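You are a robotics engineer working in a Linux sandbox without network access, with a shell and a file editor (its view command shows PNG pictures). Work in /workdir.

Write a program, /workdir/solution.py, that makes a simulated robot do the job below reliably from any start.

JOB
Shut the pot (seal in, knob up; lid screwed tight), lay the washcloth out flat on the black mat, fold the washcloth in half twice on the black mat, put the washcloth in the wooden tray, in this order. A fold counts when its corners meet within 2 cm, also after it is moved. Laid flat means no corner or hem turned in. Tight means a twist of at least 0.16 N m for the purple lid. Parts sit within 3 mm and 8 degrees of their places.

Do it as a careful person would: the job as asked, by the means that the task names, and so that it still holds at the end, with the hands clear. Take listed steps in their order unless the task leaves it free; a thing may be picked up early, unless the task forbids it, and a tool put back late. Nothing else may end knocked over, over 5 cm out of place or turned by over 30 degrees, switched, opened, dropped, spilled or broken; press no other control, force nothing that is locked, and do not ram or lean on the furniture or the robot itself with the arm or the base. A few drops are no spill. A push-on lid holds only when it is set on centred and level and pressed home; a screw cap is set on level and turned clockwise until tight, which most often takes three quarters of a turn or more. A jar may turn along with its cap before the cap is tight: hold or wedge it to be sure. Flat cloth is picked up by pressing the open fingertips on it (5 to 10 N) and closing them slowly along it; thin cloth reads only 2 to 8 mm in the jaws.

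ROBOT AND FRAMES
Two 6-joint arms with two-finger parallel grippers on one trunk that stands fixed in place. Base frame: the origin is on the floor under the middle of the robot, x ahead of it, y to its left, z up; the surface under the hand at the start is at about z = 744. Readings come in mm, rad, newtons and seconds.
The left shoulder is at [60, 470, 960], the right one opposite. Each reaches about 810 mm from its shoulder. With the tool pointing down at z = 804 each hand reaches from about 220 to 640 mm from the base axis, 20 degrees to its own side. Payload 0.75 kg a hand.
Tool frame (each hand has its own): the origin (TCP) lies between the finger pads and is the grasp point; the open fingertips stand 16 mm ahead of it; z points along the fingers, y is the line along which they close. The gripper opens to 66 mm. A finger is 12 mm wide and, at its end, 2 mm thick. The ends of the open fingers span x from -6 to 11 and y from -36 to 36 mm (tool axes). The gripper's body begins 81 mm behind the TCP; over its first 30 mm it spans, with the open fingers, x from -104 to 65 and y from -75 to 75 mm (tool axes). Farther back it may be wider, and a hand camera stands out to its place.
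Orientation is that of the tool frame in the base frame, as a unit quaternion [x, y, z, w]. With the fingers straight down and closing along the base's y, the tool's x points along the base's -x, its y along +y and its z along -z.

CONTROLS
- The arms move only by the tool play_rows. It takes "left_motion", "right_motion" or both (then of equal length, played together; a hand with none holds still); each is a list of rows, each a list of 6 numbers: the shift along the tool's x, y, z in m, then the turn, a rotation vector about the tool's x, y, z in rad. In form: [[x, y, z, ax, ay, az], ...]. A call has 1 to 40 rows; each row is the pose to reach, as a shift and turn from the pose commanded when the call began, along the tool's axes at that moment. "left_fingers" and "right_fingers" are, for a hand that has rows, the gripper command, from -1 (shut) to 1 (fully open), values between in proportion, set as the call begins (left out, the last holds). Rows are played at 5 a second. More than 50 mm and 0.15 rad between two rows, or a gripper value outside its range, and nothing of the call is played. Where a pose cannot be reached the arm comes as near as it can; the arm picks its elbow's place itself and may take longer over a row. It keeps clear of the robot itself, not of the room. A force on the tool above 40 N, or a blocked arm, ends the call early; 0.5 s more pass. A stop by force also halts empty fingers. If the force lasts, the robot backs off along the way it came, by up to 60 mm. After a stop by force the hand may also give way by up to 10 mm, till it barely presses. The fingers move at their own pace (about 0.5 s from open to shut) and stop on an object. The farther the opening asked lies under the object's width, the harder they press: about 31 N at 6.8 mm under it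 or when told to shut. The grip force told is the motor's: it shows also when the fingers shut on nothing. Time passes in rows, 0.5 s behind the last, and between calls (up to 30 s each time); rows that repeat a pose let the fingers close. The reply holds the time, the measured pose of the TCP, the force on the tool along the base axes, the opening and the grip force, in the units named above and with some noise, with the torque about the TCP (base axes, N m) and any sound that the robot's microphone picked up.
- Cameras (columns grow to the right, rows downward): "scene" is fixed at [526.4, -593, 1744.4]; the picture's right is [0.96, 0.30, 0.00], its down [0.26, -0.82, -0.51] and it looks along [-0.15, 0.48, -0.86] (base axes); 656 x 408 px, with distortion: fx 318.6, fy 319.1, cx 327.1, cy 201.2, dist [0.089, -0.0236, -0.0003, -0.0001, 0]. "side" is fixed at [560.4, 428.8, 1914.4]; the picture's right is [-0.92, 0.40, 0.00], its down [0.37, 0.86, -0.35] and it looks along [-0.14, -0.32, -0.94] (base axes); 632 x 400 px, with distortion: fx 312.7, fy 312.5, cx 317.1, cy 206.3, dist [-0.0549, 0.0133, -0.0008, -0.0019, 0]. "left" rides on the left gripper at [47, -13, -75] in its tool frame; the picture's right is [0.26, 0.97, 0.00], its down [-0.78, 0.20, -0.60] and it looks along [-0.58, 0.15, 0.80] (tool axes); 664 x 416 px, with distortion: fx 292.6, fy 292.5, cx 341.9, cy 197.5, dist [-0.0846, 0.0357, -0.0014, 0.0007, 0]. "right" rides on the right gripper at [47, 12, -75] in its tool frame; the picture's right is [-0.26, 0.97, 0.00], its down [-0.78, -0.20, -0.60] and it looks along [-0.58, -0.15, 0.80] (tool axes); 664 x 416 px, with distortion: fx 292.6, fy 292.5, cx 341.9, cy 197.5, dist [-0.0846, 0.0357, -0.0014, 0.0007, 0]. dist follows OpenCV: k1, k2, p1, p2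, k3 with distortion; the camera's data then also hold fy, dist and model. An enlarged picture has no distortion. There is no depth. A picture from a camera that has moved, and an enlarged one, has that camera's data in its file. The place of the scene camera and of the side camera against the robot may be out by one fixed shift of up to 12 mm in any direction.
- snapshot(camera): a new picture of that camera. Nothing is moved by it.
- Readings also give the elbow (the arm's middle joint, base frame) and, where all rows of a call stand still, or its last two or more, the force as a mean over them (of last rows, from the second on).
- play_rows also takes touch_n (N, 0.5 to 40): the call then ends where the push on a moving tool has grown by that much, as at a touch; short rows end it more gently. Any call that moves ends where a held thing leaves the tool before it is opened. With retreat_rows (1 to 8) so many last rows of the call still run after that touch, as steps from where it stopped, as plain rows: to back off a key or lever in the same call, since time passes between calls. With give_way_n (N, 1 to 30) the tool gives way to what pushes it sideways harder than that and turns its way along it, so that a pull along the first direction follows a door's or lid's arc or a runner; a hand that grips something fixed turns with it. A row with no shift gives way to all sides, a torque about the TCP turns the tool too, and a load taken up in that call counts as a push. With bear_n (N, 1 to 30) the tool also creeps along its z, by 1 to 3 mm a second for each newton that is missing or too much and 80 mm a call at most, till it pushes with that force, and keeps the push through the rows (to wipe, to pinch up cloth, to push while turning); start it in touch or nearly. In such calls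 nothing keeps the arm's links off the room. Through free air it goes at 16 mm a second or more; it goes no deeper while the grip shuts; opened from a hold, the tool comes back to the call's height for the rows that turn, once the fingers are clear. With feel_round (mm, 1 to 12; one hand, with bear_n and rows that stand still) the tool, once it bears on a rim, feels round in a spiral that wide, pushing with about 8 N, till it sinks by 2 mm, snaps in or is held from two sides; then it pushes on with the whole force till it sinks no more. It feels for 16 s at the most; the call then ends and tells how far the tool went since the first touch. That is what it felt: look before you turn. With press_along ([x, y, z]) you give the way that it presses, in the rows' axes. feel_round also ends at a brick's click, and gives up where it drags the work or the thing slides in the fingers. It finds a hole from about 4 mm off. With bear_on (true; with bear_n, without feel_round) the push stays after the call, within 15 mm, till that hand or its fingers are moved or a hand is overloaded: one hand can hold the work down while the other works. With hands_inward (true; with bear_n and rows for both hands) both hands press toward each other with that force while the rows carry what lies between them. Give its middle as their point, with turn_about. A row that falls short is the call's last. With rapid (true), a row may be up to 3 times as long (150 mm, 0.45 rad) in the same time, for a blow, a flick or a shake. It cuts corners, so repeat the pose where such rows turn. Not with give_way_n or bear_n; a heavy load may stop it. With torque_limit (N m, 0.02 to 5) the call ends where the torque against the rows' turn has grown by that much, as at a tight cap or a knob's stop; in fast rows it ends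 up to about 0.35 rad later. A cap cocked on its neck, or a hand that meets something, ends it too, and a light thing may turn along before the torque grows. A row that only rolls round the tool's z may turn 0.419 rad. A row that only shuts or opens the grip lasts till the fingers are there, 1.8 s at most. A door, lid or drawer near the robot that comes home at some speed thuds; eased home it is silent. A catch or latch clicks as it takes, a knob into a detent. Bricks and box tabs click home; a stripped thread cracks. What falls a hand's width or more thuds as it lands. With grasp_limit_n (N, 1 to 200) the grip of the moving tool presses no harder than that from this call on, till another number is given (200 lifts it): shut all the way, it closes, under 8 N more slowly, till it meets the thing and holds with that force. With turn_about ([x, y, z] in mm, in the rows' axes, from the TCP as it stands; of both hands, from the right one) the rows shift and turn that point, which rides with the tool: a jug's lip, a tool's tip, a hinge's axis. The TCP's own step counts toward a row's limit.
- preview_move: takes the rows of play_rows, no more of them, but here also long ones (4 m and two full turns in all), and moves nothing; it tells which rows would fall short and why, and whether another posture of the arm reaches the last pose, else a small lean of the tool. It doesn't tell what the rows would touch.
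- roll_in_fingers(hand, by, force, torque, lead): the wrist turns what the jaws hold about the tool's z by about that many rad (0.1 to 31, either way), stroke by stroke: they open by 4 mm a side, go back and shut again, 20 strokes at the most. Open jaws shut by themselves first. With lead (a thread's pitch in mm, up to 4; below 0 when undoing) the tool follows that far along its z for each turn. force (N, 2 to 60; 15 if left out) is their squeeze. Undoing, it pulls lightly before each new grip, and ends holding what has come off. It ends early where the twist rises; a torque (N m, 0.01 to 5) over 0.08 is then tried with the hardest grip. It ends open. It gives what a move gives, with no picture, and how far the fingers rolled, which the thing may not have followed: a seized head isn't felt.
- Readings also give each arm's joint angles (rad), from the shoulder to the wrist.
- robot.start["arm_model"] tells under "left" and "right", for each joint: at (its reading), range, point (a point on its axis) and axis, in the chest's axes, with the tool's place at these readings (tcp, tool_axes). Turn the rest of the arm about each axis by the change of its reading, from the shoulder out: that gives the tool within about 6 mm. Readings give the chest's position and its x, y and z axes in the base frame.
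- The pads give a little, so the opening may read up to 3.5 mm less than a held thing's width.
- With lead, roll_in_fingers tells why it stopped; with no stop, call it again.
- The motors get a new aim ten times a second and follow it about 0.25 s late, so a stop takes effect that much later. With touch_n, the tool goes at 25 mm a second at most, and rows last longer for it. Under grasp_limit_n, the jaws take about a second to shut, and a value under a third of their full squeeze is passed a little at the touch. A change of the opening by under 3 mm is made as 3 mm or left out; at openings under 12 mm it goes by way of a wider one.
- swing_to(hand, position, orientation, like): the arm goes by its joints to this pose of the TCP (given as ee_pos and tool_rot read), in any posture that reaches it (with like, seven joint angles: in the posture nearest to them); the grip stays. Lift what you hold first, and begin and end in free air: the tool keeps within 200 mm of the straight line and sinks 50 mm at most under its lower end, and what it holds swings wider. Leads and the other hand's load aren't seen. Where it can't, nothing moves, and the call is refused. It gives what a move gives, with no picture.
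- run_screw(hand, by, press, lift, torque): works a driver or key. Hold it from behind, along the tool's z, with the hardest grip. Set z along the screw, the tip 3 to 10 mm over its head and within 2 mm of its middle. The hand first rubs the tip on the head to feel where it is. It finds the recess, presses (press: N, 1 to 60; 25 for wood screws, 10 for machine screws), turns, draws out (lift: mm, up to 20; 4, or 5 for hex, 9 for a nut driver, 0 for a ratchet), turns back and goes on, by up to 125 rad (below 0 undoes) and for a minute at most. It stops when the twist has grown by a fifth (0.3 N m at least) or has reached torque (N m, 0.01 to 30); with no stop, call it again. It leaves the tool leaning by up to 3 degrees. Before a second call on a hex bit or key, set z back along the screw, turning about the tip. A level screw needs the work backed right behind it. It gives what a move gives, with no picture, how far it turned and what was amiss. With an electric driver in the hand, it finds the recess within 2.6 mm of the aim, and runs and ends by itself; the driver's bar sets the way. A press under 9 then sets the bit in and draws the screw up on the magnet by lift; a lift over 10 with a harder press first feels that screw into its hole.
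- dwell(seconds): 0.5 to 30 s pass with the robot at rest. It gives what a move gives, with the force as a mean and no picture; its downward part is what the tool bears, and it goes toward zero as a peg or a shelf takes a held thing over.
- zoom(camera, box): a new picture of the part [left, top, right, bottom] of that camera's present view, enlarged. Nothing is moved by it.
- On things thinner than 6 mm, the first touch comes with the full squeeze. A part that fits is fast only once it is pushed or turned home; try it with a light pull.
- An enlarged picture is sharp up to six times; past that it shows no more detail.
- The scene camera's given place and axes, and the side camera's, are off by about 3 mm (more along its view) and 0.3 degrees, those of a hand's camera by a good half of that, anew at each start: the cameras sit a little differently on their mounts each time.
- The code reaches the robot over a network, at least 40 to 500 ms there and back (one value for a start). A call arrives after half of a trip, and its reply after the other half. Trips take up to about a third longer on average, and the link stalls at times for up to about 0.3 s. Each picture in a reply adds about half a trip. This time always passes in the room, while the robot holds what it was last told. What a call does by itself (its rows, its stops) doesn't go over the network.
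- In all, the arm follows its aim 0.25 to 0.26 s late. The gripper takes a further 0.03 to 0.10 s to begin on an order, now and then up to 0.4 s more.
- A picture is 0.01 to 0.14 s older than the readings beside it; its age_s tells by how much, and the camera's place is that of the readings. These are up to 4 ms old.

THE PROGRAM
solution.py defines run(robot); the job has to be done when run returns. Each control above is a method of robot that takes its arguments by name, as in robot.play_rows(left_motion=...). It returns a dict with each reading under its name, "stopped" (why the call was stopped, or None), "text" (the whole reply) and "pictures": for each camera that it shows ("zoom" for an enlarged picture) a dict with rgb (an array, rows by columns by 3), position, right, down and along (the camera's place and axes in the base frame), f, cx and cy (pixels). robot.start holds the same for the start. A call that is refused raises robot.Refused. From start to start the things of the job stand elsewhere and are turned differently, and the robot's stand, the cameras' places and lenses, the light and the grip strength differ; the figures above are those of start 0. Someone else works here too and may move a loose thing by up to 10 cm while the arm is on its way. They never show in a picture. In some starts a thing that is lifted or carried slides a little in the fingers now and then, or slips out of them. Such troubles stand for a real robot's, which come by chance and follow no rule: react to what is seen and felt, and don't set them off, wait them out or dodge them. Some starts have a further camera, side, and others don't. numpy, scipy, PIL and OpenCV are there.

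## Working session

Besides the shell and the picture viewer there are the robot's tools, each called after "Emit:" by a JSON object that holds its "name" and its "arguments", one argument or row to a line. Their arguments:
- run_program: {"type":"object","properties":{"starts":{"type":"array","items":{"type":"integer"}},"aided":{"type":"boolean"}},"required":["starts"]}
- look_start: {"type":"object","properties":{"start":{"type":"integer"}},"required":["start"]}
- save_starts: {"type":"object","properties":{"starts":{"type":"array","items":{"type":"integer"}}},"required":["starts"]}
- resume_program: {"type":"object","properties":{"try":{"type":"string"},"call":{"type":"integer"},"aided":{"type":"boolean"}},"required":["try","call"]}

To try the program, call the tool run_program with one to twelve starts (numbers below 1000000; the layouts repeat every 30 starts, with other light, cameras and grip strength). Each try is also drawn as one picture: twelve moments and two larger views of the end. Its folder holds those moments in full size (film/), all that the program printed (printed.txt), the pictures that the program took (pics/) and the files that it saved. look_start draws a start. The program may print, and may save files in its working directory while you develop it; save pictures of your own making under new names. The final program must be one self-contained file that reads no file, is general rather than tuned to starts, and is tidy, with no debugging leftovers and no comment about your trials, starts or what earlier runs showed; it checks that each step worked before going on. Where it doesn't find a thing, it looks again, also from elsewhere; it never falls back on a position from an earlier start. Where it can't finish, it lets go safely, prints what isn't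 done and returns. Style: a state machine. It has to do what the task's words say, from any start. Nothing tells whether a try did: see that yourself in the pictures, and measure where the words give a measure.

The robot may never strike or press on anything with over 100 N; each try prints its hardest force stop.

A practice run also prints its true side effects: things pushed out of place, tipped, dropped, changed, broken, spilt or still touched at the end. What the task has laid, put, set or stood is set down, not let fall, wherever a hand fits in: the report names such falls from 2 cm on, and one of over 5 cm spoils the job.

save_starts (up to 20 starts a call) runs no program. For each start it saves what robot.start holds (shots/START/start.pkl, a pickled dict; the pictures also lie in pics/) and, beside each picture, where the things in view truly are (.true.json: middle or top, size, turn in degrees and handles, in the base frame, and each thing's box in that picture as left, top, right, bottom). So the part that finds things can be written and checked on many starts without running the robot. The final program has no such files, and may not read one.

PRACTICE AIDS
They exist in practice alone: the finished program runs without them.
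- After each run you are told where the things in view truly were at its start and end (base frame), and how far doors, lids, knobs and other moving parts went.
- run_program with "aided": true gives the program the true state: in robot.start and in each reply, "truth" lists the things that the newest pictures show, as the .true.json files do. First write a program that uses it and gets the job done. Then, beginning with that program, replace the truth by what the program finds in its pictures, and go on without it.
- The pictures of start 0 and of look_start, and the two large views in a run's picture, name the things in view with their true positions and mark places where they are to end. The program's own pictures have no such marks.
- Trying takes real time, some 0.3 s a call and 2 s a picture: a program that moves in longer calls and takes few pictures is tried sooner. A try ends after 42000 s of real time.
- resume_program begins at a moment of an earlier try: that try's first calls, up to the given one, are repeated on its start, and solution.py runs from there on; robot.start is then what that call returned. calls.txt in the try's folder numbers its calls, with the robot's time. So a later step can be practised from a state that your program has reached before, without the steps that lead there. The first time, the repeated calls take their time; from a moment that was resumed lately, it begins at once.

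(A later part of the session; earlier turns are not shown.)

View /workdir/viz/a.png

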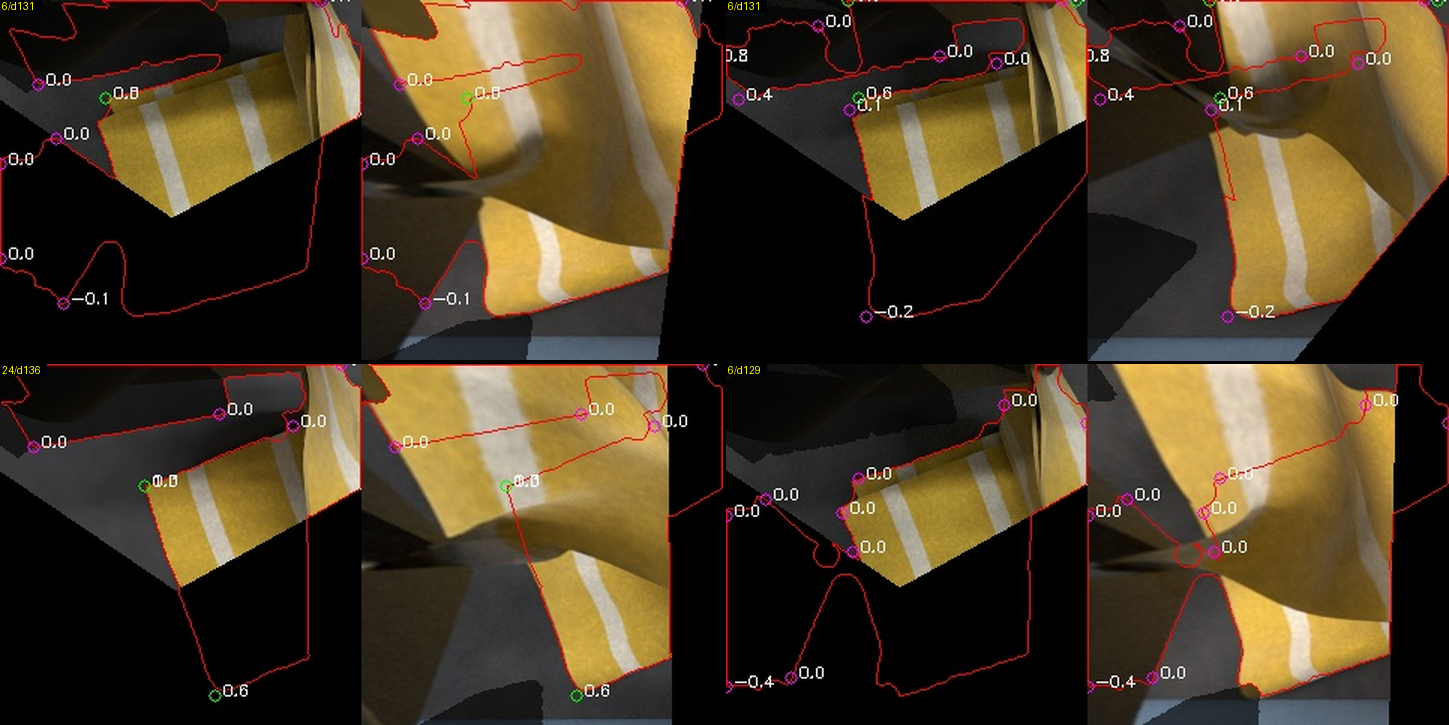

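```bash
cd /workdir && wc -l src/* && ls exp tools
```

```text
   111 src/10_geometry.py
   201 src/20_picture.py
   323 src/30_arm.py
    79 src/40_survey.py
    89 src/50_rounds.py
   220 src/55_pot.py
   245 src/60_clothview.py
    33 src/62_tray.py
   282 src/70_hand.py
   399 src/75_cloth.py
   156 src/90_main.py
   139 src/dev.py
  2277 total
exp:
75_cloth_sideR.py
base.py
c1.py
c2.py
c3.py
c4.py
cal.py
f1.py
f2.py
f3.py
g1.py
g2.py
g3.py
g4.py
g5.py
g6.py
h1.py
h2.py
h3.py
h4.py
h5.py
hyst.py
k1.py
lib.py
m0.py
m1.py
m2.py
m3.py
m4.py
m5.py
m6.py
n1.py
n2.py
n3.py
n4.py
n5.py
n6.py
p1.py
p2.py
p3.py
p4.py
pv.py
s1.py
s2.py
s3.py
s4.py
t1.py
t2.py
u1.py
z1.py
z2.py

tools:
calfit.py
calfit2.py
calfit3.py
cam.py
camerr.py
ed.py
flow.py
hy.py
hy2.py
lastview.py
lays.py
mont.py
off.py
pics.py
rng.sh
summ.py
t2.py
t_mask.py
t_tray.py
```

```bash
cd /workdir && cat src/70_hand.py
```

```text
def stance(nip, z, yaw, lean=(0.0, 0.0)):
    """Where a hand's nip is, over the mat; which way its camera looks; which way, and how far, its fingers point out."""
    return np.r_[nip[:2], z, yaw, lean]


def stance_pose(at, nip):
    axes = tool_axes(at[3], length(at[4:]), bearing(at[4:]))
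    return Pose(at[:3] + MAT_Z * UP - axes @ nip, axes)


class Pinch:
    """A planned pinch. A scoop has one fingertip on the cloth and the other beside its edge, which it slips under."""

    PRESS = 6.0

    def __init__(self, landing, opening, inward, draw=(0.0, 0.0), follow=None):
        """The hand draws on its fingertips before it shuts them, and may follow while it shuts them."""
        self.stance, self.opening, self.inward = landing, opening, inward
        self.draw, self.follow = at_height(draw, 0.0), follow
        self.nip = lowest_nip(landing[4:] @ heading(landing[3]))

    @property
    def pose(self):
        return stance_pose(self.stance, self.nip)


class Hand:
    """An arm that pinches and carries cloth, led by stances."""

    # The inner fingertip lands this far inside the hem: any deeper, and the hem is pinched double and stays creased.
    SCOOP_DEPTH, SCOOP_MARGIN, SCOOP_DRAW = 19.0, 6.5, 7.0
    TIP_DEPTH, FULL_DEPTH = 17.0, 24.5
    # Between fingertips any closer together, the cloth is too stiff to buckle.
    RIDGE_OPENING = 44.0

    def __init__(self, arm):
        self.arm = arm
        self.stance = None
        self.pinch = None
        self.nip = lowest_nip(0.0)

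    @property
    def place(self):
        pose = self.arm.pose
        return pose.p + pose.R @ self.nip

    @property
    def holds(self):
        return self.pinch is not None and self.arm.opening > 0.3

    def pose(self, at):
        """The stance's pose, leaning out or back and at last drawn in as reach demands."""
        outward = heading(self.arm.azimuth(at))
        for drawn in np.arange(0, 200, 8):
            for lean in sorted(np.arange(-0.6, 1.55 - at[4:] @ outward, 0.03), key=abs):
                pose = stance_pose(at + np.r_[-drawn * outward, 0, 0, lean * outward], self.nip)
                if self.arm.reaches(pose, self.arm.STRETCH - 5):
                    return pose
        raise Trouble(f"the {self.arm.name} hand cannot carry the cloth there")

    def level_stance(self, place, z, yaws, freedom, pitch=0.0, roll=np.zeros(2)):
        """The stance with both fingertips level at place but for roll, near this pitch and one of these yaws.

        None if it is out of reach."""
        choices = []
        for yaw in yaws:
            yaw = self.arm.azimuth(place) + wrap(yaw - self.arm.azimuth(place))
            for change in np.arange(-freedom, freedom + 0.01, 0.1):
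                for tilt in sorted(np.arange(-0.6, 0.9, 0.05), key=lambda tilt: abs(tilt - pitch - 0.01)):
                    side = across(heading(yaw + change))
                    choice = stance(place, z, yaw + change, tilt * heading(yaw + change) + (roll @ side) * side)
                    if self.arm.reaches(stance_pose(choice, lowest_nip(tilt)), self.arm.STRETCH + 15):
                        cost = tilt ** 2 + 2 * change ** 2 + 0.02 * abs(yaw - self.arm.azimuth(place))
                        choices.append((cost, len(choices), choice))
                        break
        return min(choices)[2] if choices else None

    def plan_scoop(self, spot, floor, ways=(-1, 1), depth=SCOOP_DEPTH, layers=1, pitch=0.0, margin=SCOOP_MARGIN):
        """Shuts across this spot of the cloth's outline, with the outer fingertip rolled down to the floor.

        On a fold the inner fingertip is kept where it landed, or it would drag the top layer along."""
        opening, inward, thickness = depth + margin, spot.inward, layers * CLOTH_THICKNESS
        middle = spot.place + (depth - opening / 2) * inward
        yaws = [bearing(inward) + way * np.pi / 2 for way in ways]
        landing = self.level_stance(middle, floor + 0.5 + thickness / 2, yaws, 0.4, pitch, thickness / opening * inward)
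        if landing is None:
            return None
        inner = across(heading(landing[3]))
        inner *= np.sign(inner @ inward)
        if layers > 2:
            return Pinch(landing, opening, inward, F['pre'] * inner, at_height(opening / 2 * inner, 2.0))
        return Pinch(landing, opening, inward, (self.SCOOP_DRAW if layers <= 1 else opening / 2) * inner)

    def plan_ridge(self, spot, depth, z, way, pitch=0.0):
        """Shuts along the rim, so that the cloth rises in a ridge. way is 1 with the camera looking inwards, else -1."""
        landing = self.level_stance(spot.place + depth * spot.inward, z, [bearing(way * spot.inward)], 0.1, pitch)
        return None if landing is None else Pinch(landing, self.RIDGE_OPENING, spot.inward)


class Hem:
    """A hem that both hands hold by its scooped corners.

    Its axis is the bearing from the right hand to the left. A hand's flip tells how far the cloth has swung
    over under it: SAME_FACE as it was scooped, HANGING, or TURNED_OVER."""

    SAME_FACE, HANGING, TURNED_OVER = -1.0, 0.0, 1.0

    def __init__(self, corners, ways):
        """ways: for each hand, which way this hem ran from its corner when that was scooped."""
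        self.width = CLOTH_SIDE
        self.sides, self.yaws, self.twists = {}, {}, {}
        for hand, way in ways.items():
            corner, pinch = corners[hand], hand.pinch
            side = self.sides[hand] = np.sign(across(way) @ corner.inward)
            self.width -= max((pinch.stance[:2] - corner.place) @ way, 8.0)
            self.yaws[hand] = pinch.stance[3] - bearing(pinch.inward) + side * np.pi / 2
            self.twists[hand] = side * np.clip(np.arcsin(np.clip(way @ pinch.inward, -1, 1)), 0.0, 1.1)

    def stances(self, middle, z, axis, flips=HANGING):
        found = {}
        for hand, twist in self.twists.items():
            hanging = wrap(self.yaws[hand] + axis + (hand.arm.side + 1) * np.pi / 2)
            flip = flips[hand] if isinstance(flips, dict) else flips
            found[hand] = stance(middle + hand.arm.side * self.width / 2 * heading(axis), z, hanging + flip * twist)
        return found

    def trailing(self):
        """The flips with which the cloth lies to the right of the axis."""
        return {hand: self.SAME_FACE if side == hand.arm.side else self.TURNED_OVER
                for hand, side in self.sides.items()}


class Hands:
    """What both hands do with cloth."""

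    GRIP, LOOSE = 30.0, 26.0

    def __init__(self, rig):
        self.rig = rig
        self.left, self.right = self.both = Hand(rig.left), Hand(rig.right)

    def hover(self, pinches):
        """Brings each open hand over the place of its pinch, a little back so that its camera sees that."""
        if None in pinches.values():
            raise Trouble("the cloth is out of reach")
        paths = {}
        for hand, pinch in pinches.items():
            goal = pinch.pose
            above = within_reach(hand.arm, goal.shifted(at_height(-20 * heading(pinch.stance[3]), 10.0) - 62 * goal.R[:, 2]))
            paths[hand.arm] = [halfway(hand.arm, hand.arm.pose, above), above]
        if self.rig.move(paths, openings={arm: FULL_OPENING for arm in paths}, rest=2):
            raise Trouble("the hand did not get to the cloth")

    def land(self, pinches):
        """Presses the open fingertips down for each hand's pinch, all at once."""
        if None in pinches.values():
            raise Trouble("the cloth is out of reach")
        approach, landing = {}, {}
        for hand, pinch in pinches.items():
            arm, goal = hand.arm, pinch.pose
            pressed = arm.pushing(goal, -pinch.PRESS * UP)
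            approach[arm] = [goal.shifted(10 * UP - 22 * goal.R[:, 2]), arm.pushing(goal, 12 * UP), arm.pushing(goal, 5 * UP)]
            landing[arm] = [arm.pushing(goal, 2 * UP), goal, pressed, pressed.shifted(pinch.draw)]
        if (self.rig.move(approach, openings={hand.arm: pinch.opening for hand, pinch in pinches.items()}, rest=1)
                or self.rig.move(landing, speed=30, rest=1, touching=True)):
            raise Trouble("the hand did not get to the cloth")

    def pinch(self, pinches):
        """Lands the fingertips and shuts them."""
        self.land(pinches)
        for hand, pinch in pinches.items():
            hand.pinch, hand.nip = pinch, pinch.nip
            log("  landed", hand.arm.name, pinch.stance[:3], "off", hand.place - pinch.stance[:3] - MAT_Z * UP, "yaw", np.degrees(pinch.stance[3]), "lean", np.degrees(pinch.stance[4:]), "roll", np.degrees(hand.arm.pose.R[:2, 2] @ pinch.inward), hand.arm.force)  # DEV
        following = {hand.arm: hand.arm.pushing(pinch.pose, -pinch.PRESS * UP).shifted(pinch.draw if pinch.follow is None else pinch.follow)
                     for hand, pinch in pinches.items()}
        if any(pinch.follow is not None for pinch in pinches.values()):
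            self.rig.move(following, speed=200, rest=4, openings=dict.fromkeys(following, 0), touching=True,
                          grasp_limit_n=self.GRIP)
        else:
            self.rig.shut([hand.arm for hand in pinches], self.GRIP)
        for hand, pinch in pinches.items():
            hand.stance = np.r_[hand.place - MAT_Z * UP, pinch.stance[3:]]
            log("  shut", hand.arm.name, hand.arm.opening, "moved", hand.stance[:3] - pinch.stance[:3], "roll", np.degrees(hand.arm.pose.R[:2, 2] @ pinch.inward), hand.arm.force)  # DEV
        peek(self.rig, [hand.arm for hand in pinches])  # DEV

    def carry(self, stops, speed=150.0, rest=1):
        """Leads the hands, in step, through the stops; each stop gives their stances."""
        hands = list(stops[0])
        goals = {hand.arm: [] for hand in hands}
        for stop in stops:
            changes = np.array([stop[hand] - hand.stance for hand in hands])
            steps = int(max(np.abs(changes[:, :3]).max() / 60, np.abs(changes[:, 3:]).max() / 0.4)) + 1
            for hand in hands:
                goals[hand.arm] += [hand.pose(s) for s in np.linspace(hand.stance, stop[hand], steps + 1)[1:]]
                hand.stance = stop[hand]
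        stopped = self.rig.move(goals, speed=speed, rest=rest)
        for hand in hands: log("  carried", hand.arm.name, hand.arm.opening, hand.place - MAT_Z * UP, "off", hand.place - hand.stance[:3] - MAT_Z * UP, "yaw", np.degrees(hand.stance[3]), "tilt", np.degrees(tilt_of(hand.arm.pose.R)))  # DEV
        if stopped or not all(hand.holds for hand in hands):
            raise Trouble("the cloth slipped or the hand was stopped")

    def raised(self, hands, z):
        return {hand: np.r_[hand.stance[:2], z, hand.stance[3:]] for hand in hands}

    def release(self, hands, opening=32.0):
        """Opens the fingers and lifts them off the cloth."""
        arms = [hand.arm for hand in hands]
        self.rig.still(arms, 2, {arm: opening for arm in arms})
        for hand in hands:
            hand.pinch = None
        self.rig.move({arm: within_reach(arm, arm.pose.shifted(60 * UP)) for arm in arms}, speed=80)

    def lay_corners(self, hands, outward, z):
        """Lets the scooped corners go and brushes each over at this height, across the fingers and outwards."""
        self.rig.still([hand.arm for hand in hands], 2, {hand.arm: self.LOOSE for hand in hands})
        paths = {}
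        for hand in hands:
            hand.pinch = None
            way = across(heading(hand.stance[3]))
            way *= np.sign(way @ outward)
            low = z + abs(hand.arm.pose.R[2, 1]) * self.LOOSE / 2
            paths[hand.arm] = [hand.pose(np.r_[hand.stance[:2] + distance * way, height, hand.stance[3:]])
                               for distance, height in ((4, low), (20, low), (24, low + 60))]
        self.rig.move(paths, speed=70)

    def slip_under(self, hand, holder, end, width):
        """Takes both layers at the open corner of a folded end, whose other corner the holder has scooped.

        A fingertip only rides over a lower layer that lies flat. So the holder raises the hem, and the leaning hand
        puts one finger under it and follows it to the corner. end has its origin at the holder's corner."""
        def under(along, depth, opening, z=2.0):
            return stance(end.place([along, -depth - opening / 2 * np.cos(F['roll'])]),
                          z + (opening / 2 + 2) * np.sin(F['roll']), end.yaw, -F['roll'] * end.axes[1])

        arm, opening, last = hand.arm, F['w'], width - F['al']
        hand.nip = lowest_nip(0.0)
        aside = np.r_[0, 0, 0, 0, F['hl'] * end.axes[0]]
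        self.carry([{holder: self.raised([holder], F['rz'])[holder] + aside}], 80)
        entry = [hand.pose(under(along, depth, opening, z)) for along, depth, z in ((F['ex'] + 40, -30, 50), (F['ex'], -15, 8), (F['ex'], -8, 2))]
        holder.stance = self.raised([holder], 20)[holder]
        if (self.rig.move({arm: entry}, speed=120, rest=1, openings={arm: opening})
                or self.rig.move({arm: hand.pose(under(F['ex'], F['dep'], opening))}, speed=40, rest=1)
                or self.rig.move({arm: hand.pose(under(last, F['dep'], opening)), holder.arm: holder.pose(holder.stance)}, speed=50, rest=1)):
            raise Trouble("the finger did not get under the cloth")
        for share in (2 / 3, 1 / 3):
            hand.stance = under(last, F['dep'], share * opening)
            self.rig.move({arm: hand.pose(hand.stance)}, openings={arm: share * opening}, rest=1)
        self.rig.shut([arm], self.GRIP)
        hand.pinch = Pinch(hand.stance, opening, -end.axes[1])
        log("  shut", arm.name, arm.opening, "off", hand.place - MAT_Z * UP - hand.stance[:3])  # DEV
        peek(self.rig, [arm])  # DEV

    def slip_out(self, hand, outward):
        """Opens the leaning hand a little and draws its lower finger out from under the hem."""
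        self.rig.still([hand.arm], 2, {hand.arm: F['ro']})
        hand.pinch = None
        self.rig.move({hand.arm: [hand.pose(hand.stance + np.r_[distance * outward, rise, 0, 0, 0])
                                  for distance, rise in ((F['od'], F['oz']), (F['od'] + 10, 60))]}, speed=70)

    def iron(self, hand, start, end, floor):
        """Strokes the cloth flat from start to end with the shut fingertips."""
        at = hand.level_stance(start, floor, [bearing(end - start) + way * np.pi / 2 for way in (-1, 1)], 0.4)
        if at is None:
            raise Trouble("the cloth is out of reach")
        arm, first = hand.arm, stance_pose(at, lowest_nip(at[4:] @ heading(at[3])))
        last = first.shifted(at_height(end - start, 0.0))
        above = within_reach(arm, first.shifted(40 * UP))
        self.rig.move({arm: [halfway(arm, arm.pose, above), above, first.shifted(12 * UP)]}, openings={arm: F['io']}, rest=1)
        self.rig.move({arm: [first, arm.pushing(first, -F['ip'] * UP), arm.pushing(last, -F['ip'] * UP)]}, speed=30, rest=1, touching=True)
        log("  ironed", hand.place - MAT_Z * UP, arm.force)  # DEV
        self.rig.move({arm: within_reach(arm, last.shifted(50 * UP))}, speed=80)

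    def set_down(self, mat):
        """Lowers whatever is still held, and lets go."""
        hands = [hand for hand in self.both if hand.pinch is not None]
        lower = {hand: stance(mat.place(np.clip(mat.local(hand.place), -MAT_HALF, MAT_HALF)), 25, hand.stance[3])
                 for hand in hands if hand.holds and hand.place[2] > MAT_Z + 45}
        if lower:
            self.rig.move({hand.arm: hand.pose(at) for hand, at in lower.items()}, speed=120)
        if hands:
            self.release(hands)
```

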